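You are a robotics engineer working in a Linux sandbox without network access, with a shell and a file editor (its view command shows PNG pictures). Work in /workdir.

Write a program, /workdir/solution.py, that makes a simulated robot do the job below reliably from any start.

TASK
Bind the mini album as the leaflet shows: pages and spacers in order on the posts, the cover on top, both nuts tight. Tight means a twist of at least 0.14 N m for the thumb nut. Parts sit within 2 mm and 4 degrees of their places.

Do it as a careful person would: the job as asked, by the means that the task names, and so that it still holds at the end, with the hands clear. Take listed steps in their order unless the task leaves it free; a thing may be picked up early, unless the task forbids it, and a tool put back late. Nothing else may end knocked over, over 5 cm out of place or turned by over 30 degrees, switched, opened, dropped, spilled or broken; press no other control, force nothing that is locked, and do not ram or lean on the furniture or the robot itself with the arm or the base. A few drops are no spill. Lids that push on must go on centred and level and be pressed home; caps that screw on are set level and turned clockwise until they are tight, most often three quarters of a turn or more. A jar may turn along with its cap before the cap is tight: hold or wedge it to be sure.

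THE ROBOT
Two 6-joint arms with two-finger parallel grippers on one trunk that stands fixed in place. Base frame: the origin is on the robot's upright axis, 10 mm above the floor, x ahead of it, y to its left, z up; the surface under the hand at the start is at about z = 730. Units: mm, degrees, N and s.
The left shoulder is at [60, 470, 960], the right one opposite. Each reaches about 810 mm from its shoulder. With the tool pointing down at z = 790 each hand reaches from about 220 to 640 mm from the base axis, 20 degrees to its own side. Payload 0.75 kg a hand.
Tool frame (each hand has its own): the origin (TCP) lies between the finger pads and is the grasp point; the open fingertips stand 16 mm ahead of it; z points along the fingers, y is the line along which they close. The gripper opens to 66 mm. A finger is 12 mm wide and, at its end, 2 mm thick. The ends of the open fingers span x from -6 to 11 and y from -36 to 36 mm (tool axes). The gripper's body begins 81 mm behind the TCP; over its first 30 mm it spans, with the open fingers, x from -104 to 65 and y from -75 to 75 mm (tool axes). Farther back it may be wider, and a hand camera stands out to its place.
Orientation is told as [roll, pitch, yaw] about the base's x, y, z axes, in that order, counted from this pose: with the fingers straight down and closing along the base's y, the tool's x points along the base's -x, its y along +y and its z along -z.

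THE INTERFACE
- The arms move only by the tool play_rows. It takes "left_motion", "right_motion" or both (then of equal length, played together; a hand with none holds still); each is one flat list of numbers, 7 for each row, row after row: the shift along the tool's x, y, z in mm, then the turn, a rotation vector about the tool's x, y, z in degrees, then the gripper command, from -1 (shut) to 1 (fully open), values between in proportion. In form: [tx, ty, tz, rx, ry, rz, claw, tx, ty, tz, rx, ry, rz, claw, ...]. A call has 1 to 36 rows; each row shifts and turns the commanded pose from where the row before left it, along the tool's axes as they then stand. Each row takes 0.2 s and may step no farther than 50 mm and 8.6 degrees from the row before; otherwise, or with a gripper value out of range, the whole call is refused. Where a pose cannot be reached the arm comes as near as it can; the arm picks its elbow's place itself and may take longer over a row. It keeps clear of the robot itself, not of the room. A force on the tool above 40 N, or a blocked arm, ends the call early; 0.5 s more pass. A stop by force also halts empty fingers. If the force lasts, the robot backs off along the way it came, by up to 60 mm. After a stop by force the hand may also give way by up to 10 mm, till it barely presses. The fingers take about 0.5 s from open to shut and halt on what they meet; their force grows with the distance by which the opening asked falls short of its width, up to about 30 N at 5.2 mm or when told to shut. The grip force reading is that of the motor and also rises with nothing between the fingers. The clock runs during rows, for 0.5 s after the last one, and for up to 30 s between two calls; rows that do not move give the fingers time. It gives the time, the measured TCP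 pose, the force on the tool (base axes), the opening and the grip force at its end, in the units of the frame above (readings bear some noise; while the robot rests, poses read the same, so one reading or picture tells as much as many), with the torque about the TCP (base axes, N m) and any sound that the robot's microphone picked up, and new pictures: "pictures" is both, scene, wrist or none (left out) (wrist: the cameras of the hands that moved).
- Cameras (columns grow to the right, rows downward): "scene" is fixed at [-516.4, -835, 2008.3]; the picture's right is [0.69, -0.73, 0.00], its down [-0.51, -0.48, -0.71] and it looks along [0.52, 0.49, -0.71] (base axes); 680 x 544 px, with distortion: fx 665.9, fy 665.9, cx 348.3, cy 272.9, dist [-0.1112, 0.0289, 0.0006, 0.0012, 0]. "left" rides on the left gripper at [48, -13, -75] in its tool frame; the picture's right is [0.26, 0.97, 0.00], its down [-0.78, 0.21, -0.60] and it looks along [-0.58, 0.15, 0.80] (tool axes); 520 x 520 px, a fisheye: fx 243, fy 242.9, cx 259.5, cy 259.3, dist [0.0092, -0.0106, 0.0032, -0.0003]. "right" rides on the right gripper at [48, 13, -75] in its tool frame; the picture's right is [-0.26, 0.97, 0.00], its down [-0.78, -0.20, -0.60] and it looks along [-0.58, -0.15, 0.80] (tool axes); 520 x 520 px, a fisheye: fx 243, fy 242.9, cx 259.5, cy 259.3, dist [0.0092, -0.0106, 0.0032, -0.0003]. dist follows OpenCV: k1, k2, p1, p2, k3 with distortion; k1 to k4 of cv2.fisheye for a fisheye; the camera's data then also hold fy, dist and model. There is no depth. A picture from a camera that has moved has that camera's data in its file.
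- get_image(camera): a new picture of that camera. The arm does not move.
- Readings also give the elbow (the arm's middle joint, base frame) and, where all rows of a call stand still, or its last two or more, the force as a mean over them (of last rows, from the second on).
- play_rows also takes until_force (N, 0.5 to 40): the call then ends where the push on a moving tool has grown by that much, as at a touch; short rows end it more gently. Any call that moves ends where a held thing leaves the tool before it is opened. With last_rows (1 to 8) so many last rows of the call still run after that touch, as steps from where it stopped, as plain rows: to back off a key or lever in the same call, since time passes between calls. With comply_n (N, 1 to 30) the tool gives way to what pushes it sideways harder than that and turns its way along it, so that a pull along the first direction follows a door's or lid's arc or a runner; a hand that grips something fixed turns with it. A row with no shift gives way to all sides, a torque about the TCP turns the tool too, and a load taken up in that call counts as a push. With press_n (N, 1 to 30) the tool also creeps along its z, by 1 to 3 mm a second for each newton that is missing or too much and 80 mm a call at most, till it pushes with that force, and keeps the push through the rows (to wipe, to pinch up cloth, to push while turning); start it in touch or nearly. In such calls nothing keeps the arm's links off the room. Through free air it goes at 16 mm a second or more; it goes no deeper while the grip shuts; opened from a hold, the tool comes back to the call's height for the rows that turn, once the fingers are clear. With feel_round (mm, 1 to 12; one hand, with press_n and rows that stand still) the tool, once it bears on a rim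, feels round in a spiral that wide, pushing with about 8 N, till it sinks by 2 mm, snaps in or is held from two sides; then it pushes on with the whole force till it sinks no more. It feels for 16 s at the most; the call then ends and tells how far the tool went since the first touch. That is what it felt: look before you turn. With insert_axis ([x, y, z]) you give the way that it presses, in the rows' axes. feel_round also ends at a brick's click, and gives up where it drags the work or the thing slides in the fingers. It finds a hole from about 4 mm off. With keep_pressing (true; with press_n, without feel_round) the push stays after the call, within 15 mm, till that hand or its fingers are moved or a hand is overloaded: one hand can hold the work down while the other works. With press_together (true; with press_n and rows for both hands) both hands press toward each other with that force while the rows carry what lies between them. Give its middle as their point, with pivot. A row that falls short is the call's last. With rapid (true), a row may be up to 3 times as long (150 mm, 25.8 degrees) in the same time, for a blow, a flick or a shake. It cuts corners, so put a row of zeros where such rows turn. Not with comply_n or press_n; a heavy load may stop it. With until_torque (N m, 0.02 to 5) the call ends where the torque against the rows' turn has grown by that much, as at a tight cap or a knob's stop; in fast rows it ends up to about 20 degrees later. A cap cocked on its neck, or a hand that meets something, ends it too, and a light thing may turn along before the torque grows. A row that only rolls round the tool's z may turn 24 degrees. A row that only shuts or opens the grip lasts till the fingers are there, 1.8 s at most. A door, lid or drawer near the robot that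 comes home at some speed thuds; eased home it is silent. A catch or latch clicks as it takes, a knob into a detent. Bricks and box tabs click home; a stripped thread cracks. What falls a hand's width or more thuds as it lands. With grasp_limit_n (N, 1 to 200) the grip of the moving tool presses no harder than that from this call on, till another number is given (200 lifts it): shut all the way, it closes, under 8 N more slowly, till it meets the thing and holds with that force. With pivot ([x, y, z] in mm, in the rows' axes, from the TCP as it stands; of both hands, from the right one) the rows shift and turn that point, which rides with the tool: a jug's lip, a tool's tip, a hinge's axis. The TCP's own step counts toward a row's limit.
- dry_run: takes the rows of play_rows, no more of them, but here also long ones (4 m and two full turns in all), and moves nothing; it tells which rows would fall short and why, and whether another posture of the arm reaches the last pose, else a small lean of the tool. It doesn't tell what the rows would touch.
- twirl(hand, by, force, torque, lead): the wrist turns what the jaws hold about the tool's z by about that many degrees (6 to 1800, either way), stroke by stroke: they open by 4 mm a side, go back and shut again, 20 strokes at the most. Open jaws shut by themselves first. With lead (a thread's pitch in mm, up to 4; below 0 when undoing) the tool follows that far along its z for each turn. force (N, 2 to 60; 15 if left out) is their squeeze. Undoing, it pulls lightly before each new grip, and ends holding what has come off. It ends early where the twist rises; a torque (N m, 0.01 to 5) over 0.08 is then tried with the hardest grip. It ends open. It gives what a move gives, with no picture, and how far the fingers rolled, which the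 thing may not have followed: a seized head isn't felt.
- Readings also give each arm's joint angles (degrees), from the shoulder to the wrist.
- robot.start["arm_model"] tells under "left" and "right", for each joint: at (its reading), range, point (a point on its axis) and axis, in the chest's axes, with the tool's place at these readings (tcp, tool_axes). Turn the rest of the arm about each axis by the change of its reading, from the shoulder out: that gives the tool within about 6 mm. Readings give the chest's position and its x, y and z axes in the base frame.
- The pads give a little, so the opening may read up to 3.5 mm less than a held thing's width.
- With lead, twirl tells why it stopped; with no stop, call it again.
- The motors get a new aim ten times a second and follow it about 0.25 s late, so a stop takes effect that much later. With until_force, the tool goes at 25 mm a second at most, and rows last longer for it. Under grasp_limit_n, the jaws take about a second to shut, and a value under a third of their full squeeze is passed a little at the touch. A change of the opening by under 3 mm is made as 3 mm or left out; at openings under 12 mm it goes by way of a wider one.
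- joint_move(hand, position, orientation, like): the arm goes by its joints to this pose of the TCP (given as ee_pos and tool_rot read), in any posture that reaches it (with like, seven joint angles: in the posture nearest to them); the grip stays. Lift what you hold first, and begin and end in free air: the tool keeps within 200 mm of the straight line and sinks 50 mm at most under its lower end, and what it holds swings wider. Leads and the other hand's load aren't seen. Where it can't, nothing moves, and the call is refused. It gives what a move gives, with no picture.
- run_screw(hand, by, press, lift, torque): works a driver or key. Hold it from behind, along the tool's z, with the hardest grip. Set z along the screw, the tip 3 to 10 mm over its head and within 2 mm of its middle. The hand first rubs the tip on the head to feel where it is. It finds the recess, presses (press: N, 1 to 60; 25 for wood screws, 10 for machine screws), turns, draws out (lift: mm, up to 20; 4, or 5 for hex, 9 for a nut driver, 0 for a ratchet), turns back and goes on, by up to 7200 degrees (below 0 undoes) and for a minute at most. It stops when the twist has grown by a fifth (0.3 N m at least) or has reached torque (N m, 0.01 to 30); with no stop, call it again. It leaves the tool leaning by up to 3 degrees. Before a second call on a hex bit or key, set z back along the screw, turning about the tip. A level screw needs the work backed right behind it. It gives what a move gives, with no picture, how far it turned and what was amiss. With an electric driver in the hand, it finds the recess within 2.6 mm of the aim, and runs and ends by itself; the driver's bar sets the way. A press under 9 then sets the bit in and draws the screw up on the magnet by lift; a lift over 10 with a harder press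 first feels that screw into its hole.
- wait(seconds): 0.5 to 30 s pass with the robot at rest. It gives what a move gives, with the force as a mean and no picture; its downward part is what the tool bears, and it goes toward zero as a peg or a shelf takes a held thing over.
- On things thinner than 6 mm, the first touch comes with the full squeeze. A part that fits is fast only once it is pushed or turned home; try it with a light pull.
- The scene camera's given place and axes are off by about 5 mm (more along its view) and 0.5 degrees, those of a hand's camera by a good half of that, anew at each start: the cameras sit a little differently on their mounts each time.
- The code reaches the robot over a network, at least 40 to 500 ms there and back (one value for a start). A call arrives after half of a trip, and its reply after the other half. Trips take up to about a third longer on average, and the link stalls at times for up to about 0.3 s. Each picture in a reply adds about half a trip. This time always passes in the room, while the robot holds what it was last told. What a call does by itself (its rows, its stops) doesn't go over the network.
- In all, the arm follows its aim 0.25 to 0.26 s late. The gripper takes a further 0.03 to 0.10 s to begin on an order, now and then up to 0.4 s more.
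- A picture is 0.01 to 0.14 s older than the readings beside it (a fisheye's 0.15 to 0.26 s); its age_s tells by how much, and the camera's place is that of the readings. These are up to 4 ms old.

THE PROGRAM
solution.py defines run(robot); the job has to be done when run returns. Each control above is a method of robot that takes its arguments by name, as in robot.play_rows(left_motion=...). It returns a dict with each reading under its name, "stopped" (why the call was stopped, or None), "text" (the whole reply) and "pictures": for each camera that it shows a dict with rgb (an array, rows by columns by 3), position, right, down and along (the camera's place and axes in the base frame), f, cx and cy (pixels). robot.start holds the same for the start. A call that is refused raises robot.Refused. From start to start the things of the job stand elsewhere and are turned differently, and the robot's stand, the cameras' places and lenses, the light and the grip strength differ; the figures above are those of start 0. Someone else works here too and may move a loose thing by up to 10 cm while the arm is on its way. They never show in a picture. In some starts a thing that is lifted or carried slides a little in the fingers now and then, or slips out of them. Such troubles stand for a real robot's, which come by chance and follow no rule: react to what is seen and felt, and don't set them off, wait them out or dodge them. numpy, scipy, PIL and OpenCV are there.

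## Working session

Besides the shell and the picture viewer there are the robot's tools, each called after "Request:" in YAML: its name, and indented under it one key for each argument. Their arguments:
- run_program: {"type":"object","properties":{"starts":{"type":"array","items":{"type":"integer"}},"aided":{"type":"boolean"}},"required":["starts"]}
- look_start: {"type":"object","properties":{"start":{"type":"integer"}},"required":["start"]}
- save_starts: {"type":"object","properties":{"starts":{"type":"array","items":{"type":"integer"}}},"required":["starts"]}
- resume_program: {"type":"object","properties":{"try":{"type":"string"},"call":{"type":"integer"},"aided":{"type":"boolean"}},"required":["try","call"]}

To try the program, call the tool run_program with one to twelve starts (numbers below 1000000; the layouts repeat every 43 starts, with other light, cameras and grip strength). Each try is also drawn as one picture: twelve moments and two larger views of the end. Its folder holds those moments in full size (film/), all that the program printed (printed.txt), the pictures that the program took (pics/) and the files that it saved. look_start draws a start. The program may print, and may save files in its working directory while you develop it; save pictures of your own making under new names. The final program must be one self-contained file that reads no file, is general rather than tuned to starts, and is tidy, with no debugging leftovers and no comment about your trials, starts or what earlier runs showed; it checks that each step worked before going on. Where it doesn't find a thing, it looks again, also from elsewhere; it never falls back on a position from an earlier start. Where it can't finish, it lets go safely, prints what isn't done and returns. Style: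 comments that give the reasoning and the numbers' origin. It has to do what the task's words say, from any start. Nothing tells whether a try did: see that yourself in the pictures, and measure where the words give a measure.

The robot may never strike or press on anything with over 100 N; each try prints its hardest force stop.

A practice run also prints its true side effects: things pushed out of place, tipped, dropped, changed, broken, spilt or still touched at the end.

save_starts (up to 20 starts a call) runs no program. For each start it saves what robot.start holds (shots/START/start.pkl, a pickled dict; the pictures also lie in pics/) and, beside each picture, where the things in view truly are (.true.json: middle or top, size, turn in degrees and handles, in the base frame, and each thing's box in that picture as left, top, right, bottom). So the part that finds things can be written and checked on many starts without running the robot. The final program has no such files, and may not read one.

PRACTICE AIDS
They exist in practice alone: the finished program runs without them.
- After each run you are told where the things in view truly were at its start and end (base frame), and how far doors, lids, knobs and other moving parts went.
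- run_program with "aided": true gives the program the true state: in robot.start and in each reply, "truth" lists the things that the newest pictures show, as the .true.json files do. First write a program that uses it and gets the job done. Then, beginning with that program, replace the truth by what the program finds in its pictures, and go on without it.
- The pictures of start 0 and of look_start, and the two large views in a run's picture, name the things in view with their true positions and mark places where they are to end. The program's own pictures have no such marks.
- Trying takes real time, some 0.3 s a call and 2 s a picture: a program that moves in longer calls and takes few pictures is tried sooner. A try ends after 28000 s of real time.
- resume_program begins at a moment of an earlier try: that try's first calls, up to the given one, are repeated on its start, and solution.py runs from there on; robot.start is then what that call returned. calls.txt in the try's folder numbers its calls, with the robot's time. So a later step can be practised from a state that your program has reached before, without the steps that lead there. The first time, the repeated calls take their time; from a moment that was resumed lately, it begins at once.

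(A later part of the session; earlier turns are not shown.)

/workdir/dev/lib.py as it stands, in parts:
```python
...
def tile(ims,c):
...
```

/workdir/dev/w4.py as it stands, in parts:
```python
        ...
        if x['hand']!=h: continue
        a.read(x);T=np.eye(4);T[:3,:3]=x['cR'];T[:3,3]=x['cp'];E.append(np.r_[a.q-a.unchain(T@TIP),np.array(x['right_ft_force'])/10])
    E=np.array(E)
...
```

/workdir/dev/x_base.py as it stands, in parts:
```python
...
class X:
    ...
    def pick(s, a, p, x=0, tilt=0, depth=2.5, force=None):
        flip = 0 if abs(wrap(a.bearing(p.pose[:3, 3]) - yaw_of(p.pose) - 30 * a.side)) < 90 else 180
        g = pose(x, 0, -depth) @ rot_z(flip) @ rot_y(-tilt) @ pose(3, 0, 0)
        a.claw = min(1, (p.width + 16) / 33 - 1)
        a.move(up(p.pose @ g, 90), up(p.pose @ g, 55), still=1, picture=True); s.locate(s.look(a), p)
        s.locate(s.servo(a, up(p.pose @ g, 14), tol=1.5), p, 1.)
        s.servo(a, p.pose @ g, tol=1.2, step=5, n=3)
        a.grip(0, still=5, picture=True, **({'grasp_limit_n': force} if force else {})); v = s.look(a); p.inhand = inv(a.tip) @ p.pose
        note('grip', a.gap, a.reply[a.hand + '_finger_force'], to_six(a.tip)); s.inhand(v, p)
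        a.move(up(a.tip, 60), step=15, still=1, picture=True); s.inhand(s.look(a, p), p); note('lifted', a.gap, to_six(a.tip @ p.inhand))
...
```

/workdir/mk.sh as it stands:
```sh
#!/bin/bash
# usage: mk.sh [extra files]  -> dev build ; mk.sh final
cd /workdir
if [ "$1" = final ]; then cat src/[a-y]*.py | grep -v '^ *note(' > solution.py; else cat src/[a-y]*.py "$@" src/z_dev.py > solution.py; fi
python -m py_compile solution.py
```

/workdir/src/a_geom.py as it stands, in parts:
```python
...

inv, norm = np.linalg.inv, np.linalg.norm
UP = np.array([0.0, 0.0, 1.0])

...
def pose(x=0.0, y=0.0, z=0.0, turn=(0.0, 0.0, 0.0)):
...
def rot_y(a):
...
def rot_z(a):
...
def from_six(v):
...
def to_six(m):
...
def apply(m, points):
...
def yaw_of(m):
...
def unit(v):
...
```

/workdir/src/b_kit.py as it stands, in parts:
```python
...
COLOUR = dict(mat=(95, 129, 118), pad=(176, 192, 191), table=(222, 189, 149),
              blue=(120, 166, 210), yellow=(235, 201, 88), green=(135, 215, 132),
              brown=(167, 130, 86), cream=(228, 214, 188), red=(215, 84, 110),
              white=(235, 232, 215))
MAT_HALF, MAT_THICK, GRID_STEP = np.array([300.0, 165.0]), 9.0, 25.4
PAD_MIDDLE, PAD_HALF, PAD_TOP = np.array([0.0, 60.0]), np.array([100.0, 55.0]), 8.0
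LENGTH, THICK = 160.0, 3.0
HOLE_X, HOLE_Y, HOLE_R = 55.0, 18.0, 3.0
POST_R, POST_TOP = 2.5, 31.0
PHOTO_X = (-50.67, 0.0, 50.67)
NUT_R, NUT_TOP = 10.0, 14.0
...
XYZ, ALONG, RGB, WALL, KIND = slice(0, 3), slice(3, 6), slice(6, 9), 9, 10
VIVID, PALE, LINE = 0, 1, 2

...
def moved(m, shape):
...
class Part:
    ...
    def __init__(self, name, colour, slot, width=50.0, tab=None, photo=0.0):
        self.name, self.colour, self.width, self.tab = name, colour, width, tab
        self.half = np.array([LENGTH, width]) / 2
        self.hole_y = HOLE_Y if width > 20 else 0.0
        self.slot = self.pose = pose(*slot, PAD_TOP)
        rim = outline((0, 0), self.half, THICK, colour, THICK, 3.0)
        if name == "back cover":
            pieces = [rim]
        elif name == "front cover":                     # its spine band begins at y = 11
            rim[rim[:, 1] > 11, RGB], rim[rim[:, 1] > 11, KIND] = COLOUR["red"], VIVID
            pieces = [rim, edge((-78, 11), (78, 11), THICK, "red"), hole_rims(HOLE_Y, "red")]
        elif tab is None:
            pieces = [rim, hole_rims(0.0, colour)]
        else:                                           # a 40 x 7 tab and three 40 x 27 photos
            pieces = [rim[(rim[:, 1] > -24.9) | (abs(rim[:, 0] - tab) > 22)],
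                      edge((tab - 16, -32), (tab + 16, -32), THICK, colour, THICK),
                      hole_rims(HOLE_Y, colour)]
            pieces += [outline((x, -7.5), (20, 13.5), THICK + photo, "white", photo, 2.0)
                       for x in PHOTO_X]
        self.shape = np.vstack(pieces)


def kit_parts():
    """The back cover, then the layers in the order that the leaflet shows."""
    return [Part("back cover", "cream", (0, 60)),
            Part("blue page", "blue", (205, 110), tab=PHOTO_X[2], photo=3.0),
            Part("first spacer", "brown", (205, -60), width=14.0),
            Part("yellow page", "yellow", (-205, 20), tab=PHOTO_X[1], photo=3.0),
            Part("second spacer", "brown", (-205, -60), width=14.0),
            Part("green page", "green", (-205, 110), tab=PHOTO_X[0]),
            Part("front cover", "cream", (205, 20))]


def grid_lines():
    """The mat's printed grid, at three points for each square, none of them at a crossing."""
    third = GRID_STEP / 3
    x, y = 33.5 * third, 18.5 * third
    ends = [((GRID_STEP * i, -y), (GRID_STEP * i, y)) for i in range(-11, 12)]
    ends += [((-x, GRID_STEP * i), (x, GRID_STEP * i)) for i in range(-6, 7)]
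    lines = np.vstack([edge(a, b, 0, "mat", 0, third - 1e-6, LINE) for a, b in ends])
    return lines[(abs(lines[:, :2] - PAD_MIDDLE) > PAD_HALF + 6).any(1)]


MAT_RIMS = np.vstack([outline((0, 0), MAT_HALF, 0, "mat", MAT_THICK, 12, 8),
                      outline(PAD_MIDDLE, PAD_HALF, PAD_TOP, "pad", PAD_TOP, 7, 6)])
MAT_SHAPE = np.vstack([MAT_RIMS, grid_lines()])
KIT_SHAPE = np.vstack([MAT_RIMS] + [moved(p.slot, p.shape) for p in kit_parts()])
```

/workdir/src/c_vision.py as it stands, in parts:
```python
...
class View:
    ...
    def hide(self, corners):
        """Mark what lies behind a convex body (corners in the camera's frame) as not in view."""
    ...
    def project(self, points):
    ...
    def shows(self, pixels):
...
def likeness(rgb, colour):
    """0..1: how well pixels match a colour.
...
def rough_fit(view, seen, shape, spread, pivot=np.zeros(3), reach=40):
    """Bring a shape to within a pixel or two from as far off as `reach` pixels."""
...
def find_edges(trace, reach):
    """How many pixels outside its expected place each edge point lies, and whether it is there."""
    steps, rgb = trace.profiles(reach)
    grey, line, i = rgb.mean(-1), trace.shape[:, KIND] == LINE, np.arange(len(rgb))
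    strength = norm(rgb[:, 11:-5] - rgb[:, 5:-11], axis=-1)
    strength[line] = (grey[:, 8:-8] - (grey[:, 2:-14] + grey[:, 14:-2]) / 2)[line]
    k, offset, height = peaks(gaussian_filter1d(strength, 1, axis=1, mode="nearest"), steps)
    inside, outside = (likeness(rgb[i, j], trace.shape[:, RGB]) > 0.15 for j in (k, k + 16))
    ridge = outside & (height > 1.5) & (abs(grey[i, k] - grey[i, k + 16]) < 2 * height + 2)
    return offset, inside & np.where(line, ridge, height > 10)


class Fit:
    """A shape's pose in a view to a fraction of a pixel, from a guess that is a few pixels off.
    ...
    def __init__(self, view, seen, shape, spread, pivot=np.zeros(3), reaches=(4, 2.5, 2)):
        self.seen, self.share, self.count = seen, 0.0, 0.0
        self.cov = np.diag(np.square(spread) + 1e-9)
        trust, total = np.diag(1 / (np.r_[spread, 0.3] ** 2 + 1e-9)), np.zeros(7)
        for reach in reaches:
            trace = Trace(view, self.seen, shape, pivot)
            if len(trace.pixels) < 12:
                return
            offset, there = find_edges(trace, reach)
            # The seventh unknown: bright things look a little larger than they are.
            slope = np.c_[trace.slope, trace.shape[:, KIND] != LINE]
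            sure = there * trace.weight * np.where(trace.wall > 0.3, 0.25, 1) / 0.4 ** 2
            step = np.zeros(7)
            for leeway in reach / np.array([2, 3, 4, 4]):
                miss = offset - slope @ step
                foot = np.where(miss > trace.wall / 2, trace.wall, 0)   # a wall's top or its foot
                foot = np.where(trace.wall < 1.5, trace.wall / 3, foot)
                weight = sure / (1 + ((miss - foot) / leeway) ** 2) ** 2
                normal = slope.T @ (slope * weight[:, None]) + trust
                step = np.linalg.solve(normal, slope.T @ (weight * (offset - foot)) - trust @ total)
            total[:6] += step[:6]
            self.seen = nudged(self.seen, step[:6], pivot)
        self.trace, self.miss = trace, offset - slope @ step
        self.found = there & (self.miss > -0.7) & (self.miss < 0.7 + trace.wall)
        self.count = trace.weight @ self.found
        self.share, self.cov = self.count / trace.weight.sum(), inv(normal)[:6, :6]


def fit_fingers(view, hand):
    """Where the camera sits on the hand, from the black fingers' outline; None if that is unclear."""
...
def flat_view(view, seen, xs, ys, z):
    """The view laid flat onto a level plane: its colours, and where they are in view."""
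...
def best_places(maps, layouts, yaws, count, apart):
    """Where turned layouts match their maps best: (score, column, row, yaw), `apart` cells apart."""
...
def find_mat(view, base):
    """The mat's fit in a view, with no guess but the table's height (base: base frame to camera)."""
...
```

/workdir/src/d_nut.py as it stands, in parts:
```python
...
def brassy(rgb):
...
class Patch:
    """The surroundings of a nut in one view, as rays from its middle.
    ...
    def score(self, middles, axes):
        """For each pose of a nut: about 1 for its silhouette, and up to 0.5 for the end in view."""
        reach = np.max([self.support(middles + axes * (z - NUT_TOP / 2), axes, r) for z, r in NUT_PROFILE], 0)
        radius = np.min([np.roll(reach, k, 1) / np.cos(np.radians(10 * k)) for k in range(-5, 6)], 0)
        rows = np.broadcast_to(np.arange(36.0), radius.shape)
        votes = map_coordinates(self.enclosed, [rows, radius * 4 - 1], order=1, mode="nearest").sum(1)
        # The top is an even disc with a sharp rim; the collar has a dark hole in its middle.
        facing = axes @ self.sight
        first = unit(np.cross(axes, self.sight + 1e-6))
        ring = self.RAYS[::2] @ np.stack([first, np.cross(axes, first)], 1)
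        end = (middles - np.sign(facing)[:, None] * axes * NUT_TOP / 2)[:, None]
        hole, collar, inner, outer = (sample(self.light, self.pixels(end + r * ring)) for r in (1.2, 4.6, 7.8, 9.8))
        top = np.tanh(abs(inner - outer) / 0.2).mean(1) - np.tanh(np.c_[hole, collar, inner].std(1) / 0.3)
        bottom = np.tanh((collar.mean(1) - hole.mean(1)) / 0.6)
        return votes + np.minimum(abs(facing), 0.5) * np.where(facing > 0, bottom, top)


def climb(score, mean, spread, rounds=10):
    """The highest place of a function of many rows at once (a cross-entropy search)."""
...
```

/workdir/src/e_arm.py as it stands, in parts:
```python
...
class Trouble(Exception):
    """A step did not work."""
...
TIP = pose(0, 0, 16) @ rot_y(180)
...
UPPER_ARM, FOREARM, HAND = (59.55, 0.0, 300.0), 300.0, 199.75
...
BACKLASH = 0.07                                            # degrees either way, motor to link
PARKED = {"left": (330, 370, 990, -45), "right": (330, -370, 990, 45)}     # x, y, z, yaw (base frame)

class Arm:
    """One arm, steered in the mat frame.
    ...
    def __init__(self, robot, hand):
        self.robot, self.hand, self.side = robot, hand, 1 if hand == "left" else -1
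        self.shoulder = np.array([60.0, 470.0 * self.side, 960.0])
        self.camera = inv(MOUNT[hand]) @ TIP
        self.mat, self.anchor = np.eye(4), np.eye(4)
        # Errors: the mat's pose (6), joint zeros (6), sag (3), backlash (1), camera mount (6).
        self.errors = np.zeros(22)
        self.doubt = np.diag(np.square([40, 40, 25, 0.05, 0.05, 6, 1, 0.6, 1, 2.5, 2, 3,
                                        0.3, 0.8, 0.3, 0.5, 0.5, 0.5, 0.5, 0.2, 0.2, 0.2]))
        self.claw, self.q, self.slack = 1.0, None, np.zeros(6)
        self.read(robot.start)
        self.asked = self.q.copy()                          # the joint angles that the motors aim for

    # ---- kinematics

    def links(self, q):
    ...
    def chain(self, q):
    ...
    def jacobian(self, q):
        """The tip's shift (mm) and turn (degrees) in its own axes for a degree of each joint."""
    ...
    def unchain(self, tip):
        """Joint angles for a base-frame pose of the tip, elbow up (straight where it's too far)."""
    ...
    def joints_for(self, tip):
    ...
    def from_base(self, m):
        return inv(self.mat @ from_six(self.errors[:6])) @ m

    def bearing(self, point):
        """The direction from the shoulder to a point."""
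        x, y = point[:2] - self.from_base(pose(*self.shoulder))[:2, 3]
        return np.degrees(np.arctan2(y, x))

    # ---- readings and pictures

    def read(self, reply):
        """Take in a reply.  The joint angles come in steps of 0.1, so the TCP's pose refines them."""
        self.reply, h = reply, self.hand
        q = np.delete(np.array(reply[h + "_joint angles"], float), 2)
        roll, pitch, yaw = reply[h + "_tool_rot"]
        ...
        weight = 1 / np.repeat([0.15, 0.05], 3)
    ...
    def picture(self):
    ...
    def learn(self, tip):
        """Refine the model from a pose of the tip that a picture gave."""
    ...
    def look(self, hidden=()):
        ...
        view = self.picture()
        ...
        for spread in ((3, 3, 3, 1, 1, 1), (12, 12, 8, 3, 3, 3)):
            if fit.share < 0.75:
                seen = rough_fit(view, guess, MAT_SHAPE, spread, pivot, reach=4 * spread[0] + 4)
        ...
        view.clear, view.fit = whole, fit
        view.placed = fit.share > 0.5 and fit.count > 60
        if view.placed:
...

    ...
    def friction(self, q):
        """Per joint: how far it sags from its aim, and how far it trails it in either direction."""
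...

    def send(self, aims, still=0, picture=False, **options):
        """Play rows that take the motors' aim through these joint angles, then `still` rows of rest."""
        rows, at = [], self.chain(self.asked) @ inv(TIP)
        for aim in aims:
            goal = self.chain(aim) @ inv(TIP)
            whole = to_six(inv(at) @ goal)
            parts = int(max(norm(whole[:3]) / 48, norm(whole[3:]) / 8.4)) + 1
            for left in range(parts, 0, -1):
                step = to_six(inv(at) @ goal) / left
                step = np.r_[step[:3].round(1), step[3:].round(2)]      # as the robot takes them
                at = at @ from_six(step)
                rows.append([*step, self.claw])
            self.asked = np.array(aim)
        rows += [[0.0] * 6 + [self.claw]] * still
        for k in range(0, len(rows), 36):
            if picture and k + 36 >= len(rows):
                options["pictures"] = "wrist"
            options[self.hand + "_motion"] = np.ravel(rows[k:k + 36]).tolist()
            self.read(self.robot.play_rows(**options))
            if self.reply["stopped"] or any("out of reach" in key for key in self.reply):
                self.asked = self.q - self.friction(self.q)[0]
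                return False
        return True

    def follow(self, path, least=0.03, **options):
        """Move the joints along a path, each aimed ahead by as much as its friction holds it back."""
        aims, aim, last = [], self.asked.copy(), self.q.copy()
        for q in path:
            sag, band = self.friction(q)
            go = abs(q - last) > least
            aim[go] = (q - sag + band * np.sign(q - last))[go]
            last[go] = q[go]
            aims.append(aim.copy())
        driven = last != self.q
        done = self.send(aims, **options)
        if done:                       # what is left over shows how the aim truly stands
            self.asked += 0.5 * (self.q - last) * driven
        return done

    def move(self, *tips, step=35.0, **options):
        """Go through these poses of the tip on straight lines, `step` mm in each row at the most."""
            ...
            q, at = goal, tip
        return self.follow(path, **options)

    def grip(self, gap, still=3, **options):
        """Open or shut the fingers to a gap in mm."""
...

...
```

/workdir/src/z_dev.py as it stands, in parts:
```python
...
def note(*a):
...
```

```bash
cd /workdir; python - <<'E'
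s=open('src/d_nut.py').read()
s=s.replace("bottom = np.tanh((collar.mean(1) - hole.mean(1)) / 0.6)","bottom = np.tanh((np.sort(collar, 1)[:, 3] - hole.mean(1) - 0.1) / 0.4)")
open('src/d_nut.py','w').write(s)

s=open('src/a_geom.py').read()
s+='''

def raised(m, height):
    return pose(z=height) @ m


def levelled(m, z):
    return pose(m[0, 3], m[1, 3], z) @ rot_z(yaw_of(m))


def frame(origin, z, y):
    """The pose with this z axis and a y axis as near to the given one as it can be."""
    m, x = pose(*origin), unit(np.cross(y, z))
    m[:3, :3] = np.c_[x, np.cross(z, x), z]
    return m


def box(low, high):
    return np.array([[x, y, z] for x in (low[0], high[0]) for y in (low[1], high[1])
                     for z in (low[2], high[2])], float)


def apart(a, b):
    """The distance between two poses, seen from above."""
    return norm(a[:2, 3] - b[:2, 3])
'''
open('src/a_geom.py','w').write(s)

s=open('src/b_kit.py').read()
s=s.replace("VIVID, PALE, LINE = 0, 1, 2","VIVID, PALE, LINE, SHINY = range(4)")
s=s.replace("POST_R, POST_TOP = 2.5, 31.0","POST_R, POST_TOP = 2.5, 30.7")
s=s.replace("""        self.slot = self.pose = pose(*slot, PAD_TOP)
""","""        self.slot = self.pose = pose(*slot, PAD_TOP)
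        self.bodies = [box((*-self.half, 0), (*self.half, THICK + photo))]
""")
s=s.replace("""            pieces = [rim]
""","""            pieces = [rim]
            self.bodies += [box((x - POST_R, HOLE_Y - POST_R, 0), (x + POST_R, HOLE_Y + POST_R, POST_TOP))
                            for x in (-HOLE_X, HOLE_X)]
""")
s=s.replace("""                       for x in PHOTO_X]
        self.shape = np.vstack(pieces)
""","""                       for x in PHOTO_X]
            self.bodies.append(box((tab - 20, -32, 0), (tab + 20, -25, THICK)))
        self.shape = np.vstack(pieces)


class Nut:
    \"\"\"A thumb nut.  Its frame: origin at the mouth of its hole, z toward its closed top.\"\"\"

    name, bodies = "thumb nut", [box((-NUT_R, -NUT_R, 0), (NUT_R, NUT_R, NUT_TOP))]

    def __init__(self, middle):
        self.set(middle, UP)

    def set(self, middle, axis):
        self.pose = frame(middle - axis * NUT_TOP / 2, axis, np.cross(axis, [0.8, 0.6, 1e-3]))

    @property
    def middle(self):
        return apply(self.pose, UP * NUT_TOP / 2)


def post_outlines(eye, foot):
    \"\"\"The silhouettes of the back cover's posts above the height `foot`, seen from `eye`.\"\"\"
    rows = []
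    for x in (-HOLE_X, HOLE_X):
        away = np.arctan2(HOLE_Y - eye[1], x - eye[0])
        for a in np.radians(np.linspace(-90, 90, 9)):
            c, s = np.cos(away + a), np.sin(away + a)
            place = [x + POST_R * c, HOLE_Y + POST_R * s]
            if abs(a) < 1.5:
                rows.append(place + [POST_TOP - 0.4, -s, c, 0])
            else:
                rows += [place + [z, 0, 0, -np.sign(a)] for z in np.linspace(foot + 1, POST_TOP - 1.5, 12)]
    return np.c_[rows, np.tile([*COLOUR["yellow"], 0, SHINY], (len(rows), 1))]
""")
open('src/b_kit.py','w').write(s)

s=open('src/c_vision.py').read()
s=s.replace("""    return offset, inside & np.where(line, ridge, height > 10)""","""    return offset, (inside | (trace.shape[:, KIND] == SHINY)) & np.where(line, ridge, height > 10)""")
s=s.replace("""        self.seen, self.share, self.count = seen, 0.0, 0.0""","""        self.seen, self.share, self.least, self.count = seen, 0.0, 0.0, 0.0""")
s=s.replace("""inv(normal)[:6, :6]
""","""inv(normal)[:6, :6]
        ways = trace.weight * trace.shape[:, ALONG][:, :2].T ** 2
        self.least = ((ways @ self.found + 0.5) / (ways.sum(1) + 1)).min()
""")
s+='''

def fit_part(view, part, guess, spread):
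    """A part's fit from a guess of its pose in the camera's frame and how far off that may be."""
    shape = part.shape
    if part.name == "back cover":
        shape = np.vstack([shape, post_outlines(inv(guess)[:3, 3], THICK)])
    leeway = np.maximum(spread, (3, 3, 0.2, 0.1, 0.1, 2))
    fit = Fit(view, guess, shape, leeway)
    if fit.least < 0.75:
        fit = max(fit, Fit(view, rough_fit(view, guess, part.shape, spread), shape, leeway),
                  key=lambda f: f.count * f.least)
    return fit


def find_part(view, part, others):
    """The best fit of a part anywhere on or beside the mat, but not where the `others` lie."""
    cell = 3.0
    xs, ys = np.arange(-420, 420, cell), np.arange(-230, 240, cell)
    rgb, shown = flat_view(view, view.mat, xs, ys, 7)
    out = (abs(np.stack(np.meshgrid(*[np.arange(-33, 34) * cell] * 2), -1)) - part.half).max(-1)
    like = likeness(rgb, COLOUR[part.colour]) * shown
    for other in others:
        corners = (apply(other.pose, other.bodies[0])[:, :2] - [xs[0], ys[0]]) / cell
        if other.colour == part.colour:
            cv2.fillConvexPoly(like, cv2.convexHull(np.rint(corners).astype(np.int32)), 0)
    fits = []
    for _, i, j, yaw in best_places([like], [(out < 0) * 1.7 - (out < 10) * 0.7], range(0, 180, 5), 4, 12):
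        for z in (0, PAD_TOP):
            for flip in (0, 180):
                guess = view.mat @ pose(xs[i], ys[j], z) @ rot_z(yaw + flip)
                fits.append(fit_part(view, part, guess, (5, 5, 2, 2, 1, 3)))
    return max(fits, key=lambda fit: fit.count * fit.share * fit.least)
'''
open('src/c_vision.py','w').write(s)

s=open('src/e_arm.py').read()
s=s.replace("""        self.read(robot.start)
        self.asked = self.q.copy()                          # the joint angles that the motors aim for
""","""        self.read(robot.start)
        self.asked, self.gain = self.q.copy(), 0.7          # the joint angles that the motors aim for
        self.trail = np.zeros((2, 6))
        self.held, self.in_hand, self.held_gap, self.parked = None, None, None, False
""")
s=s.replace("if fit.share < 0.75:","if fit.least < 0.65:").replace("view.placed = fit.share > 0.5 and fit.count > 60","view.placed = fit.least > 0.45 and fit.count > 50")
a=s.index("    def send(");b=s.index("    def move(")
s=s[:a]+'''    def send(self, aims, still=0, picture=False, **options):
        """Play rows that take the motors' aim through these joint angles, then `still` rows of rest."""
        rows, at = [], self.chain(self.asked) @ inv(TIP)
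        for aim in aims:
            goal = self.chain(aim) @ inv(TIP)
            whole = to_six(inv(at) @ goal)
            parts = int(max(norm(whole[:3]) / 48, norm(whole[3:]) / 8.4)) + 1
            for left in range(parts, 0, -1):
                step = to_six(inv(at) @ goal) / left
                step = np.r_[step[:3].round(1), step[3:].round(2)]      # as the robot takes them
                at = at @ from_six(step)
                rows.append([*step, self.claw])
            self.asked = np.array(aim)
        rows += [[0.0] * 6 + [self.claw]] * (still + picture)
        self.parked = False
        for k in range(0, len(rows), 36):
            if picture and k + 36 >= len(rows):
                options["pictures"] = "wrist"
            options[self.hand + "_motion"] = np.ravel(rows[k:k + 36]).tolist()
            self.read(self.robot.play_rows(**options))
            if self.reply["stopped"] or any("out of reach" in key for key in self.reply):
                self.forget_aim()
                raise Trouble(f"the {self.hand} arm was stopped ({self.reply['stopped'] or 'out of reach'})")

    def forget_aim(self):
        """After the robot has moved by itself its aim is unsure; the next moves will show it."""
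        self.asked, self.gain = self.q - self.friction(self.q)[0], 0.7

    def follow(self, path, free=True, **options):
        """Move the joints along a path, each aimed ahead by as much as its friction holds it back."""
        aims, aim, last, way = [], self.asked.copy(), self.q.copy(), np.zeros(6)
        for q in path:
            sag, band = self.friction(q)
            go = (abs(q - last) > 0.05) | ((q - last) * way > 0)
            way[go], last[go] = np.sign(q - last)[go], q[go]
            aim[go] = (q - sag + band * way + np.where(way > 0, *self.trail))[go]
            aims.append(aim.copy())
        self.send(aims, **options)
        if free:                       # what is left over shows how the aim and the friction truly stand
            over = np.clip(self.q - last, -2, 2) * abs(way)
            self.asked += self.gain * over
            self.trail -= 0.2 * np.clip(over, -0.6, 0.6) * [way > 0, way < 0]
            self.gain *= 0.5

'''+s[b:]
a=s.index("        return self.follow(path, **options)")
s=s[:a]+'''        before = path[-2] if len(path) > 1 else self.q      # ease in, or the arm overshoots
        path[-1:] = [q + share * (before - q) for share in (0.35, 0.1, 0)]
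        self.follow(path, **options)

    def settle(self, goal, near, tries=4, points=((0, 0, 0),), above=1.5):
        """Nudge the hand till its `points` lie within `near` mm of their places, seen from above.

        The joints stick and slip by about a millimetre, so this goes by trial.  The wrist takes
        most of a nudge toward or from the shoulder, as it slips the least.  Returns the nudges made.
        """
        for count in range(tries + 1):
            miss = apply(goal, points) - apply(self.tip, points)
            if count == tries or (norm(miss[:, :2], axis=1).max() < near and miss[:, 2].mean() > -above):
                return count
            shift, turn = miss.mean(0), to_six(goal @ inv(self.tip))[3:]
            shift[:2] = 0.7 * shift[:2] + 0.3 * np.clip(shift[:2] / near, -1, 1)
            shift[2] = min(0, 0.7 * shift[2])
            out = rot_z(self.bearing(goal[:3, 3]))[:3, 0]
            turn = turn * [0.3, 0.3, 1] + np.cross(out, UP) * 0.6 * np.degrees(shift @ out / (HAND + 16))
            step = np.linalg.solve(self.jacobian(self.q), (np.array([shift, turn]) @ self.tip[:3, :3]).ravel())
            self.send([self.asked + step / 2, self.asked + step])

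    def grip(self, gap, still=3, **options):
        """Open or shut the fingers to a gap in mm (with no rows of rest: during the next move)."""
        self.claw = float(np.clip(gap / 33 - 1, -1, 1))
        self.send([], still, **options)

    def travel(self, *tips, **options):
        """Go to the first pose over the things on the mat, then through the others."""
        here, first = self.tip, tips[0]
        over = [raised(m, CLEAR_HEIGHT - m[2, 3]) for m in (here, first) if m[2, 3] < CLEAR_HEIGHT - 1]
        self.move(*over, *tips, **options)

    def park(self):
        x, y, z, yaw = PARKED[self.hand]
        if not self.parked:
            self.travel(self.from_base(pose(x, y, z) @ rot_z(yaw)), step=48)
        self.parked = True
'''
s=s.replace('PARKED = {','CLEAR_HEIGHT = 55.0                                        # fingertips over the mat; nuts on the album reach 35\nPARKED = {')
s=s.replace('"left": (330, 370, 990, -45), "right": (330, -370, 990, 45)','"left": (350, 390, 960, -45), "right": (350, -390, 960, 45)')
s=s.replace('''    # ---- readings and pictures
''','''    def stretch(self, points):
        """The distance from the shoulder to points, seen from above."""
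        return norm(points[..., :2] - self.from_base(pose(*self.shoulder))[:2, 3], axis=-1)

    # ---- readings and pictures
''')
open('src/e_arm.py','w').write(s)
E
cat > src/f_bench.py <<'E'


# ---------------------------------------------------------------- what lies where

CELL = 2.0
GRID = np.stack(np.meshgrid(np.arange(-520, 520, CELL), np.arange(-400, 420, CELL)), -1)
# The robot's deck begins behind this base x and is this high (with a margin).  The leaflet stands
# beyond this y of the mat and leans back.
DECK_X, DECK_TOP, LEAFLET_Y = 182.0, 836.0, 222.0
# Places (x toward the arm's own side, y, z) from which a hand camera overlooks the mat.
OUTLOOKS = ((200, -20, 170), (110, -90, 130), (180, 70, 140), (340, -50, 140), (40, -40, 170), (330, 80, 140))


def cells(points):
    ij = np.rint((points[..., :2] - GRID[0, 0]) / CELL).astype(np.int32)
    return np.clip(ij, 0, np.array(GRID.shape[1::-1]) - 1)


def height_at(relief, points):
    ij = cells(np.asarray(points))
    return relief[ij[..., 1], ij[..., 0]]


def hand_points(gap):
    """Points on the outside of the fingers and of the gripper's body, in the tip frame."""
    finger = [[x, gap / 2 + y, z] for z in (0, 6, 12, 20, 30, 43, 60)
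              for x in (-8 - 0.2 * z, -3, 2 + 0.36 * z) for y in (0, 1 + 0.25 * z, 2 + 0.5 * z)]
    body = [[x, y, z] for x, z in ((-65, 100), (-25, 97), (25, 97), (104, 127), (104, 200), (-65, 200))
            for y in ((0, 40, 75) if abs(x) < 30 else (0, 30))]
    half = np.array(finger + body)
    return np.vstack([half, half * [1, -1, 1]])


def headroom(relief, tip, gap):
    """How far the hand could sink from a pose before it meets anything."""
    points = apply(tip, hand_points(gap))
    return (points[:, 2] - height_at(relief, points)).min()


class Bench:
    """The two arms, and all that is known of the things on the mat."""

    def __init__(self, robot):
        self.arms = [Arm(robot, hand) for hand in ("left", "right")]
        self.parts, self.nuts = kit_parts(), []
        self.back = self.parts[0]
        self.seats = {self.back: np.eye(4)}       # what is bound so far, and its pose on the back cover

    def use(self, arm):
        for other in self.arms:
            if other is not arm:
                other.park()

    def calibrate(self, arm):
        """Find how the camera sits on the hand and where the mat lies; return that view."""
        self.use(arm)
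        mount = None
        for x, y, z in ((380, 150, 960), (330, 220, 1000), (430, 120, 930), (400, 260, 1020)):
            arm.move(pose(x, y * arm.side, z) @ rot_z(-90 * arm.side), picture=True)
            view = arm.picture()
            if mount is None:
                mount = fit_fingers(view, arm.camera)
                if mount is None:
                    continue
                arm.camera = view.hand = arm.camera @ from_six(mount)
            fit = find_mat(view, arm.camera @ inv(arm.tip))
            if fit.least > 0.5 and fit.count > 200:
                mat = arm.tip @ inv(arm.camera) @ fit.seen
                arm.mat, view.mat = levelled(mat, mat[2, 3]), fit.seen
                arm.learn(inv(fit.seen) @ arm.camera)
                note('mat', arm.hand, fit.share, fit.least, fit.count, to_six(mat))
                return view
        raise Trouble("the mat was not found")

    def look(self, arm):
        """A view from where the hand is.  What it holds is measured anew, then masked."""
        held = arm.held
        if held:
            if arm.gap < arm.held_gap - 5:
                raise Trouble(f"the {held.name} slipped out of the fingers")
            held.pose = arm.tip @ arm.in_hand
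        view = arm.look([apply(thing.pose, body) for thing in self.parts + self.nuts for body in thing.bodies])
        if held:
            arm.in_hand = held_nut(view, arm.in_hand) if held in self.nuts else held_part(view, held, arm.in_hand)
            held.pose = arm.tip @ arm.in_hand
            for body in held.bodies:
                view.hide(apply(view.mat @ held.pose, body * 1.03))
        return view

    def locate(self, view, part):
        """Whether a loose part is seen about where it was; its pose is then refined."""
        for spread in ((4, 4, 0, 0, 0, 3), (5, 5, 3, 4, 2, 4)):
            fit = fit_part(view, part, view.mat @ part.pose, spread)
            note('  locate', part.name, fit.share, fit.least, fit.count, to_six(inv(view.mat @ part.pose) @ fit.seen))
            if fit.share > 0.7 and fit.least > 0.5 and fit.count > 25:
                part.pose = inv(view.mat) @ fit.seen
                return True
        return False

    def find(self, view, part):
        """Whether a loose part is seen anywhere in a view."""
        if self.locate(view, part):
            return True
        others = [other for other in self.parts if other is not part]
        fit = find_part(view, part, others)
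        note('  find', part.name, fit.share, fit.least, fit.count, to_six(inv(view.mat) @ fit.seen))
        if fit.share > 0.7 and fit.least > 0.55 and fit.count > 35:
            part.pose = inv(view.mat) @ fit.seen
            return True
        return False

    def outlooks(self, near):
        """Views of the mat from one place after another, those beside the point `near` first."""
        places = [(arm, pose(-x * arm.side, y, z)) for x, y, z in OUTLOOKS for arm in self.arms]
        for arm, place in sorted(places, key=lambda p: norm(p[1][:2, 3] + [60 * p[0].side, 0] - near[:2])):
            tip = place @ rot_z(arm.bearing(place[:3, 3]) - 15 * arm.side) @ rot_y(-10)
            if arm.room(tip) > 0 and not arm.held and headroom(self.relief(), tip, 66) > 20:
                self.use(arm)
                arm.grip(66, 0)
                arm.travel(tip, picture=True)
                view = self.look(arm)
                if view.placed:
                    yield view

    def search(self, part, views=()):
        """Look for a part in the views at hand, then from other places."""
        if not any(self.find(view, part) for view in chain(views, self.outlooks(part.pose[:3, 3]))):
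            raise Trouble(f"the {part.name} was not found")

    def spot_nuts(self, view):
        """Update the loose nuts from a view: keep those seen, drop those gone, add new ones."""
        fixed = [nut for nut in self.nuts if nut in self.seats or any(nut is arm.held for arm in self.arms)]
        spots = nut_spots(view, self.relief(self.nuts + self.parts), self.parts + fixed)
        loose = [nut for nut in self.nuts if nut not in fixed]
        kept = [nut for nut in loose if any(norm((spot - nut.middle)[:2]) < 15 for spot in spots)
                or not in_plain_view(view, nut.middle)]
        new = [Nut(spot) for spot in spots if all(norm((spot - nut.middle)[:2]) >= 15 for nut in kept)]
        self.nuts = fixed + kept + new
        note('  nuts', [nut.middle for nut in self.nuts])

    def search_nuts(self, views=(), near=(0, 100)):
        for view in chain(views, self.outlooks(np.array(near))):
            self.spot_nuts(view)
            if len(self.nuts) == 2:
                return

    @property
    def top(self):
        """The uppermost part on the posts."""
        return [part for part in self.parts if part in self.seats][-1]

    def locate_album(self, view):
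        """Whether the album is seen about where it was.  Layers have play, so the posts decide."""
        top = self.top
        seat = self.seats[top]
        fit = fit_part(view, top, view.mat @ self.back.pose @ seat, (4, 4, 0, 0, 0, 3))
        if fit.share < 0.55 or fit.least < 0.35 or fit.count < 20:
            note('  album not seen', fit.share, fit.least, fit.count)
            return False
        seen = fit.seen @ inv(seat)
        posts = Fit(view, seen, post_outlines(inv(seen)[:3, 3], seat[2, 3] + THICK),
                    (0.3, 0.3, 0.01, 0.01, 0.01, 0.25), np.array([0, HOLE_Y, 0]), (2.5, 2, 1.5))
        note('  album', fit.share, fit.least, to_six(inv(view.mat @ self.back.pose) @ seen), 'posts', posts.share, to_six(inv(seen) @ posts.seen)[[0, 1, 5]])
        self.set_album(levelled(inv(view.mat) @ posts.seen, self.back.pose[2, 3]))
        return True

    def set_album(self, back):
        for thing, seat in self.seats.items():
            thing.pose = back @ seat

    def relief(self, without=(), margin=0.0):
        """A map of heights over the mat: all that stands there, each wider by a margin."""
        relief = np.full(GRID.shape[:2], -MAT_THICK, np.float32)
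        bodies = [box((*-MAT_HALF, 0), (*MAT_HALF, 0)),
                  box((*PAD_MIDDLE - PAD_HALF, 0), (*PAD_MIDDLE + PAD_HALF, PAD_TOP))]
        bodies += [apply(part.slot, box((*-part.half * [0.8, 1], 0), (*part.half * [0.8, 1], 0)))
                   for part in self.parts[1:]]                                  # the risers
        bodies += [apply(thing.pose, body) for thing in self.parts + self.nuts if thing not in without
                   for body in thing.bodies]
        for body in sorted(bodies, key=lambda corners: corners[:, 2].max()):
            cv2.fillConvexPoly(relief, cv2.convexHull(cells(body)), float(body[:, 2].max()))
        beyond = GRID[..., 1] - LEAFLET_Y
        relief[beyond > 0] = 40 + 2.5 * beyond[beyond > 0]
        base = np.mean([inv(arm.from_base(np.eye(4))) for arm in self.arms], 0)
        relief[GRID @ base[0, :2] + base[0, 3] < DECK_X] = DECK_TOP - base[2, 3]
        return cv2.dilate(relief, np.ones((2 * int(margin / CELL) + 1,) * 2, np.uint8))

    def free_places(self, half, margin, without):
        """Places on the bare mat for a thing of this half size, with a margin for the fingers."""
        size = 2 * np.ceil(np.add(half, margin) / CELL).astype(int) + 1
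        relief = self.relief(without)
        free = cv2.dilate(relief, np.ones(size[::-1], np.uint8)) < 1
        free &= cv2.dilate(relief, np.ones((81, 81), np.uint8)) < 60      # 80 mm from the deck, for the hand
        free &= (abs(GRID) < MAT_HALF - half - 8).all(-1)
        return GRID[free]
E
cat >> src/c_vision.py <<'E'


def held_part(view, part, guess):
    """A held part's pose in the tip frame.  It may have slid along the pads or swung between them."""
    for spread in ((1.5, 1, 1.5, 2, 3, 1), (8, 1, 4, 3, 12, 1)):
        fit = fit_part(view, part, view.hand @ guess, spread)
        note('  held', fit.share, fit.least, to_six(inv(view.hand @ guess) @ fit.seen))
        if fit.share > 0.55 and fit.least > 0.4:
            return inv(view.hand) @ fit.seen
    raise Trouble(f"the {part.name} is not seen in the fingers")
E
cat >> src/d_nut.py <<'E'


def held_nut(view, guess):
    """A held nut's pose in the tip frame.  The pads centre it, but it may have slid along them."""
    middle = expected = apply(guess, UP * NUT_TOP / 2) * [1, 0, 1]

    def score(rows):
        return patch.score(rows, np.tile(guess[:3, 2], (len(rows), 1))) - 0.03 * np.tanh(abs(rows - expected)[:, 2])

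    for spread in (3, 1):
        patch = Patch(view, view.hand, middle)
        middle, value = climb(score, middle, (spread, 0.5, spread), 7)
    note('  held nut', value, middle, middle - expected)
    if value < 0.5:
        raise Trouble("the nut is not seen in the fingers")
    return pose(*middle - apply(guess, UP * NUT_TOP / 2)) @ guess


def in_plain_view(view, point):
    """Whether a nut at this point could not be overlooked."""
    around = apply(view.mat, point + box((-14, -14, -7), (14, 14, 7)))
    return view.shows(view.project(around)).all() and norm(around[0]) < 330


def nut_spots(view, ground, things):
    """The middles of the nuts in a view (ground: a map of heights; things: what is no loose nut)."""
    mask = (brassy(view.soft) & (view.clear > 0)).astype(np.uint8)
    _, _, stats, centres = cv2.connectedComponentsWithStats(mask)
    floor = np.dstack([GRID, ground + NUT_TOP / 2])[ground < 20]
    pixels, spots = view.project(apply(view.mat, floor)), []
    for area, centre in zip(stats[1:, cv2.CC_STAT_AREA], centres[1:]):
        if area < 20:
            continue
        misses = norm(pixels - centre, axis=1)
        middle = floor[misses.argmin()]
        area = area * (norm(apply(view.mat, middle)) / view.lens["f"]) ** 2          # 300 mm2 from above
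        if misses.min() > 4 or not 60 < area < 800 or abs(middle[0]) > 420:
            continue
        if any((abs(apply(inv(thing.pose), middle)) < thing.bodies[0][-1] + [0, 5, 25]).all() for thing in things):
            continue
        for spread in (4, 2):
            patch = Patch(view, view.mat, middle)
            row, value = climb(lambda rows: patch.score(rows[:, :3], unit(rows[:, 3:])),
                               np.r_[middle, UP], [spread, spread, 0, 0.4, 0.4, 0.4], 5)
            middle = row[:3]
        note('  spot', middle, area, value)
        if value > 0.6 and all(norm(middle - spot) > 15 for spot in spots):
            spots.append(middle)
    return spots
E
sed -i '1i from itertools import chain\n' src/a_geom.py
cat > src/g_job.py <<'E'


# ---------------------------------------------------------------- taking and putting down

class Grasp:
    """A way to hold a thing: the tip's pose in its frame, its width there, and the way in."""

    def __init__(self, tip, width, cost=0.0, way_in=(0, 0, 12), near=1.5):
        self.tip, self.width, self.cost, self.way_in, self.near = tip, width, cost, way_in, near
        self.gap = min(width + 16, 66)


# The pads' middle is 3 mm to the camera's side of the hand's axis.
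PAD_X = -3.0


def edge_grasps(part):
    """Grasps across a part's middle, where a push on both posts is balanced."""
    tab = 7.0 * (part.tab == 0)
    return [Grasp(pose(0, -tab / 2, -2.5) @ rot_z(flip) @ rot_y(-lean) @ pose(-PAD_X), part.width + tab,
                  abs(lean), near=1.5 - tab / 14)
            for flip in (0, 180) for lean in (0, 8, 16, 24, 30)]


def tab_grasps(part):
    """Grasps on the ends of a page's tab.  The hand can lean back, so it reaches much farther."""
    if part.tab is None:
        return []
    return [Grasp(pose(part.tab, -26, 0) @ rot_z(90) @ rot_y(-lean) @ pose(-2), 40.0, lean, (0, -12, 3), 1.0)
            for lean in (30, 36, 42, 48)]


class Handler(Bench):
    """Picking things up and putting them down."""

    def ease(self, arm, tip, gap, relief):
        """The cost of a pose of the hand: infinite if out of reach or in collision."""
        room = min(arm.room(tip), arm.room(raised(tip, CLEAR_HEIGHT)) + 2)
        if room < 0 or headroom(relief, tip, gap) < -0.5:
            return np.inf
        return max(0, 15 - room) + abs(arm.joints_for(tip)[5]) / 20

    def on_floor(self, part, grasp, place):
        """The tip's pose for a grasp at a place, no lower than the floor under the fingers allows."""
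        tip, ground = place @ grasp.tip, self.relief(self.parts + self.nuts)
        lowest = apply(tip, hand_points(grasp.gap)[hand_points(grasp.gap)[:, 2] < 1])
        return raised(tip, max(0, (height_at(ground, lowest) - lowest[:, 2]).max()))

    def plan(self, part, grasps, goal, arms=None):
        """The arm and grasp that best take a part from where it lies to a goal, or None."""
        relief, plans = self.relief([part]), []
        for grasp in grasps:
            tips = [self.on_floor(part, grasp, place) for place in (part.pose, goal)]
            for arm in arms or self.arms:
                plans.append((grasp.cost + sum(self.ease(arm, tip, grasp.gap, relief) for tip in tips), arm, grasp))
        cost, arm, grasp = min(plans, key=lambda plan: plan[0], default=(np.inf, None, None))
        return (arm, grasp) if cost < np.inf else None

    def pick(self, arm, part, grasp):
        """Take a part, looking at it twice on the way in case it has been moved."""
        note('pick', part.name, arm.hand, to_six(grasp.tip))
        self.use(arm)
        arm.grip(grasp.gap, 0)
        way_in = pose(*part.pose[:3, :3] @ grasp.way_in)
        arm.travel(raised(way_in @ part.pose @ grasp.tip, 40), picture=True)
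        for last in (False, True):
            if not self.locate(self.look(arm), part):
                raise Trouble(f"the {part.name} is not where it was")
            tip = self.on_floor(part, grasp, part.pose)
            if not last:
                arm.move(way_in @ tip, step=15, picture=True)
        arm.settle(way_in @ tip, grasp.near, above=4)
        if tip[2, 3] > (part.pose @ grasp.tip)[2, 3] + 1:       # it lies flat: the fingertips have to touch
            arm.move(raised(tip, -1.5), step=5, free=False)
        else:
            arm.move(tip, step=5)
        arm.settle(tip, grasp.near + 1, 2)
        self.close(arm, part, grasp.width)

    def close(self, arm, thing, width):
        note('  at', to_six(inv(thing.pose) @ arm.tip), arm.reply[arm.hand + '_ft_force'])
        arm.grip(0, 4, picture=True)
        note('  gap', arm.gap, arm.reply[arm.hand + '_finger_force'])
        if not width - 4 < arm.gap < width + 2:              # the pads give by up to 3.5 mm
            raise Trouble(f"the fingers did not close on the {thing.name}")
        arm.held, arm.held_gap, arm.in_hand = thing, arm.gap, inv(arm.tip) @ thing.pose
        self.look(arm)
        arm.move(raised(arm.tip, 25), step=12)

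    def release(self, arm, by=14):
        """Open the fingers and lift the hand clear."""
        arm.held.pose, arm.held = arm.tip @ arm.in_hand, None
        arm.grip(arm.gap + by)
        arm.move(raised(arm.tip, 15), raised(arm.tip, max(30, CLEAR_HEIGHT - arm.tip[2, 3])), step=15, picture=True)

    def put(self, arm, place):
        """Lay the held part down."""
        part = arm.held
        arm.travel(raised(place, 25) @ inv(arm.in_hand), picture=True)
        self.look(arm)
        tip = place @ inv(arm.in_hand)
        arm.move(raised(tip, max(0, -headroom(self.relief([part]), tip, arm.gap + 14))), step=8, free=False)
        self.release(arm)
        part.pose = levelled(part.pose, place[2, 3])
        if not self.locate(self.look(arm), part):
            raise Trouble(f"the {part.name} is not where it was put")


# ---------------------------------------------------------------- binding

class Binder(Handler):

    def lay_back_cover(self):
        """Bring the back cover to where both hands can work upright over it."""
        back = self.back

        def stretch(places):
            return np.max([arm.stretch(places) for arm in self.arms], 0)

        places = self.free_places(back.half, (10, 22), [back])
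        site = pose(*places[stretch(places).argmin()])
        note('site', to_six(site), stretch(places).min())
        plan = self.plan(back, edge_grasps(back), site)
        if not plan:
            raise Trouble("the back cover is out of reach")
        self.pick(plan[0], back, plan[1])
        self.put(plan[0], site)

    def thread(self, arm, seat, holes, aside):
        """Get the held thing's holes onto the posts.  They catch from 1 mm off, so it may take tries."""
        thing = arm.held

        def tip(height):
            return self.back.pose @ levelled(seat, POST_TOP + height) @ inv(arm.in_hand)

        def heights():
            return apply(inv(self.back.pose) @ arm.tip @ arm.in_hand, holes)[:, 2] - POST_TOP

        for _ in range(12):
            arm.travel(pose(*aside) @ tip(24), picture=True)
            if not self.locate_album(self.look(arm)):
                raise Trouble("the album is not where it was")
            arm.move(tip(16), tip(4), step=20, picture=True)
            for _ in range(3):
                self.look(arm)
                if heights().min() < 0.5:
                    arm.move(tip(9), tip(4))
                nudges = arm.settle(tip(2), 0.6, 5, apply(arm.in_hand, holes))
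                note('  hover', nudges, to_six(inv(tip(0) @ arm.in_hand) @ arm.tip @ arm.in_hand))
                if nudges < 3:
                    break
            arm.sink(heights().mean() + 7, picture=True)
            self.look(arm)
            note(' peck', heights(), to_six(inv(tip(0) @ arm.in_hand) @ thing.pose), arm.reply[arm.hand + '_ft_force'])
            if heights().max() < -2.5:
                return
            arm.move(raised(arm.tip, 14), step=6)
        raise Trouble(f"the {thing.name} did not go onto the posts")

    def add_layer(self, part):
        seat = pose(0, HOLE_Y - part.hole_y, THICK * len(self.seats))
        plan = self.plan(part, edge_grasps(part), self.back.pose @ levelled(seat, POST_TOP + 8))
        if not plan:
            raise Trouble(f"the {part.name} is out of reach")
        arm, grasp = plan
        self.pick(arm, part, grasp)
        holes = [[x, part.hole_y, 0] for x in (-HOLE_X, HOLE_X)]
        aside = self.back.pose[:3, :3] @ [-30 * arm.side, 20 + part.width, 0]
        self.thread(arm, seat, holes, aside)
        low = arm.tip @ arm.in_hand
        drop = min(apply(low, part.bodies[0])[:, 2].min(), apply(arm.tip, hand_points(arm.gap))[:, 2].min() - 1.5)
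        arm.move(raised(arm.tip, (self.back.pose @ seat)[2, 3] + 1.5 - drop), step=5, free=False)
        note('  low', to_six(inv(self.back.pose @ seat) @ arm.tip @ arm.in_hand), arm.reply[arm.hand + '_ft_force'])
        self.release(arm, 10)
        self.seats[part] = seat
        self.set_album(levelled(part.pose @ inv(seat), self.back.pose[2, 3]))
        view = self.look(arm)
        self.locate_album(view)
        fit = Fit(view, view.mat @ part.pose, part.shape, (3, 3, 3, 3, 3, 3))
        note('LAYER', part.name, fit.share, to_six(inv(view.mat @ part.pose) @ fit.seen))
E
python - <<'E'
s=open('/workdir/src/e_arm.py').read()
s=s.replace('''    def grip(self''','''    def sink(self, depth, **options):
        """Lower the aim straight down from where it is, which keeps a nudged hand on its line."""
        down = self.chain(self.q)[:3, :3] @ self.tip[2, :3] * -depth
        steps = np.linspace(0, 1, 3 + int(abs(depth) / 2))[1:]
        self.send([self.unchain(pose(*down * share) @ self.chain(self.asked)) for share in steps], **options)

    def grip(self''')
open('/workdir/src/e_arm.py','w').write(s)
E
cat > dev/x2.py <<'E'
def run(robot):
    s = Binder(robot)
    for a in s.arms: a.park()
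    views = [s.calibrate(a) for a in s.arms]
    for p in s.parts: s.search(p, views if p.pose[0, 3] < 0 else views[::-1])
    s.search_nuts(views)
    s.lay_back_cover()
    for p in s.parts[1:]: s.add_layer(p)
    for a in s.arms: a.park()
    note('STATE', to_six(s.back.pose))
E
./mk.sh dev/x2.py
```

```text
(no output)
```

Request:
run_program:
  starts: [2]

```text
start 2: the program ran to its end; ended at 105 s after 44 calls; force stops 0; side effects: none; picture: runs/022_start2/film.png
truly, at the start (base frame, mm): album back cover middle [484.0, -11.0, 771.0], turned -93.0 degrees; album page middle [521.0, -218.0, 759.0], turned -93.0 degrees; spacer strip middle [373.0, 199.0, 757.0], turned -93.0 degrees; album page middle [450.0, 195.0, 759.0], turned -93.0 degrees; spacer strip middle [354.0, -211.0, 757.0], turned -93.0 degrees; album page middle [540.0, 191.0, 757.0], turned -93.0 degrees; album front cover middle [434.0, -214.0, 757.0], turned -93.0 degrees; thumb nut middle [273.0, -202.0, 755.0], turned 172.0 degrees; thumb nut middle [323.0, 217.0, 755.0], turned -27.0 degrees; album project board middle [424.0, -9.0, 747.0], turned -93.0 degrees
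truly, at the end (base frame, mm): album back cover middle [295.0, 0.0, 763.0], turned -93.0 degrees; album page middle [292.0, 0.0, 754.0], turned -92.0 degrees; spacer strip middle [373.0, 199.0, 757.0], turned -93.0 degrees; album page middle [450.0, 195.0, 759.0], turned -93.0 degrees; spacer strip middle [354.0, -211.0, 757.0], turned -93.0 degrees; album page middle [540.0, 191.0, 757.0], turned -93.0 degrees; album front cover middle [434.0, -214.0, 757.0], turned -93.0 degrees; thumb nut middle [273.0, -202.0, 755.0], turned 172.0 degrees; thumb nut middle [323.0, 217.0, 755.0], turned -27.0 degrees; album project board middle [424.0, -9.0, 747.0], turned -93.0 degrees; battery light bar middle [482.0, -586.0, 756.0], turned -93.0 degrees; album leaflet middle [761.0, -91.0, 872.0], turned -98.0 degrees; tree layer middle [529.0, -589.0, 798.0], turned -93.0 degrees; scalloped mount middle [577.0, -591.0, 798.0], turned -93.0 degrees
Traceback (most recent call last):
  File "solution.py", line 1394, in run
    try: _run(Spy(robot))
         ~~~~^^^^^^^^^^^^
  File "solution.py", line 1352, in run
    for p in s.parts[1:]: s.add_layer(p)
                          ~~~~~~~~~~~^^^
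  File "solution.py", line 1330, in add_layer
    self.pick(arm, part, grasp)
    ~~~~~~~~~^^^^^^^^^^^^^^^^^^
  File "solution.py", line 1232, in pick
    raise Trouble(f"the {part.name} is not where it was")
<run_path>.Trouble: the first spacer is not where it was
```

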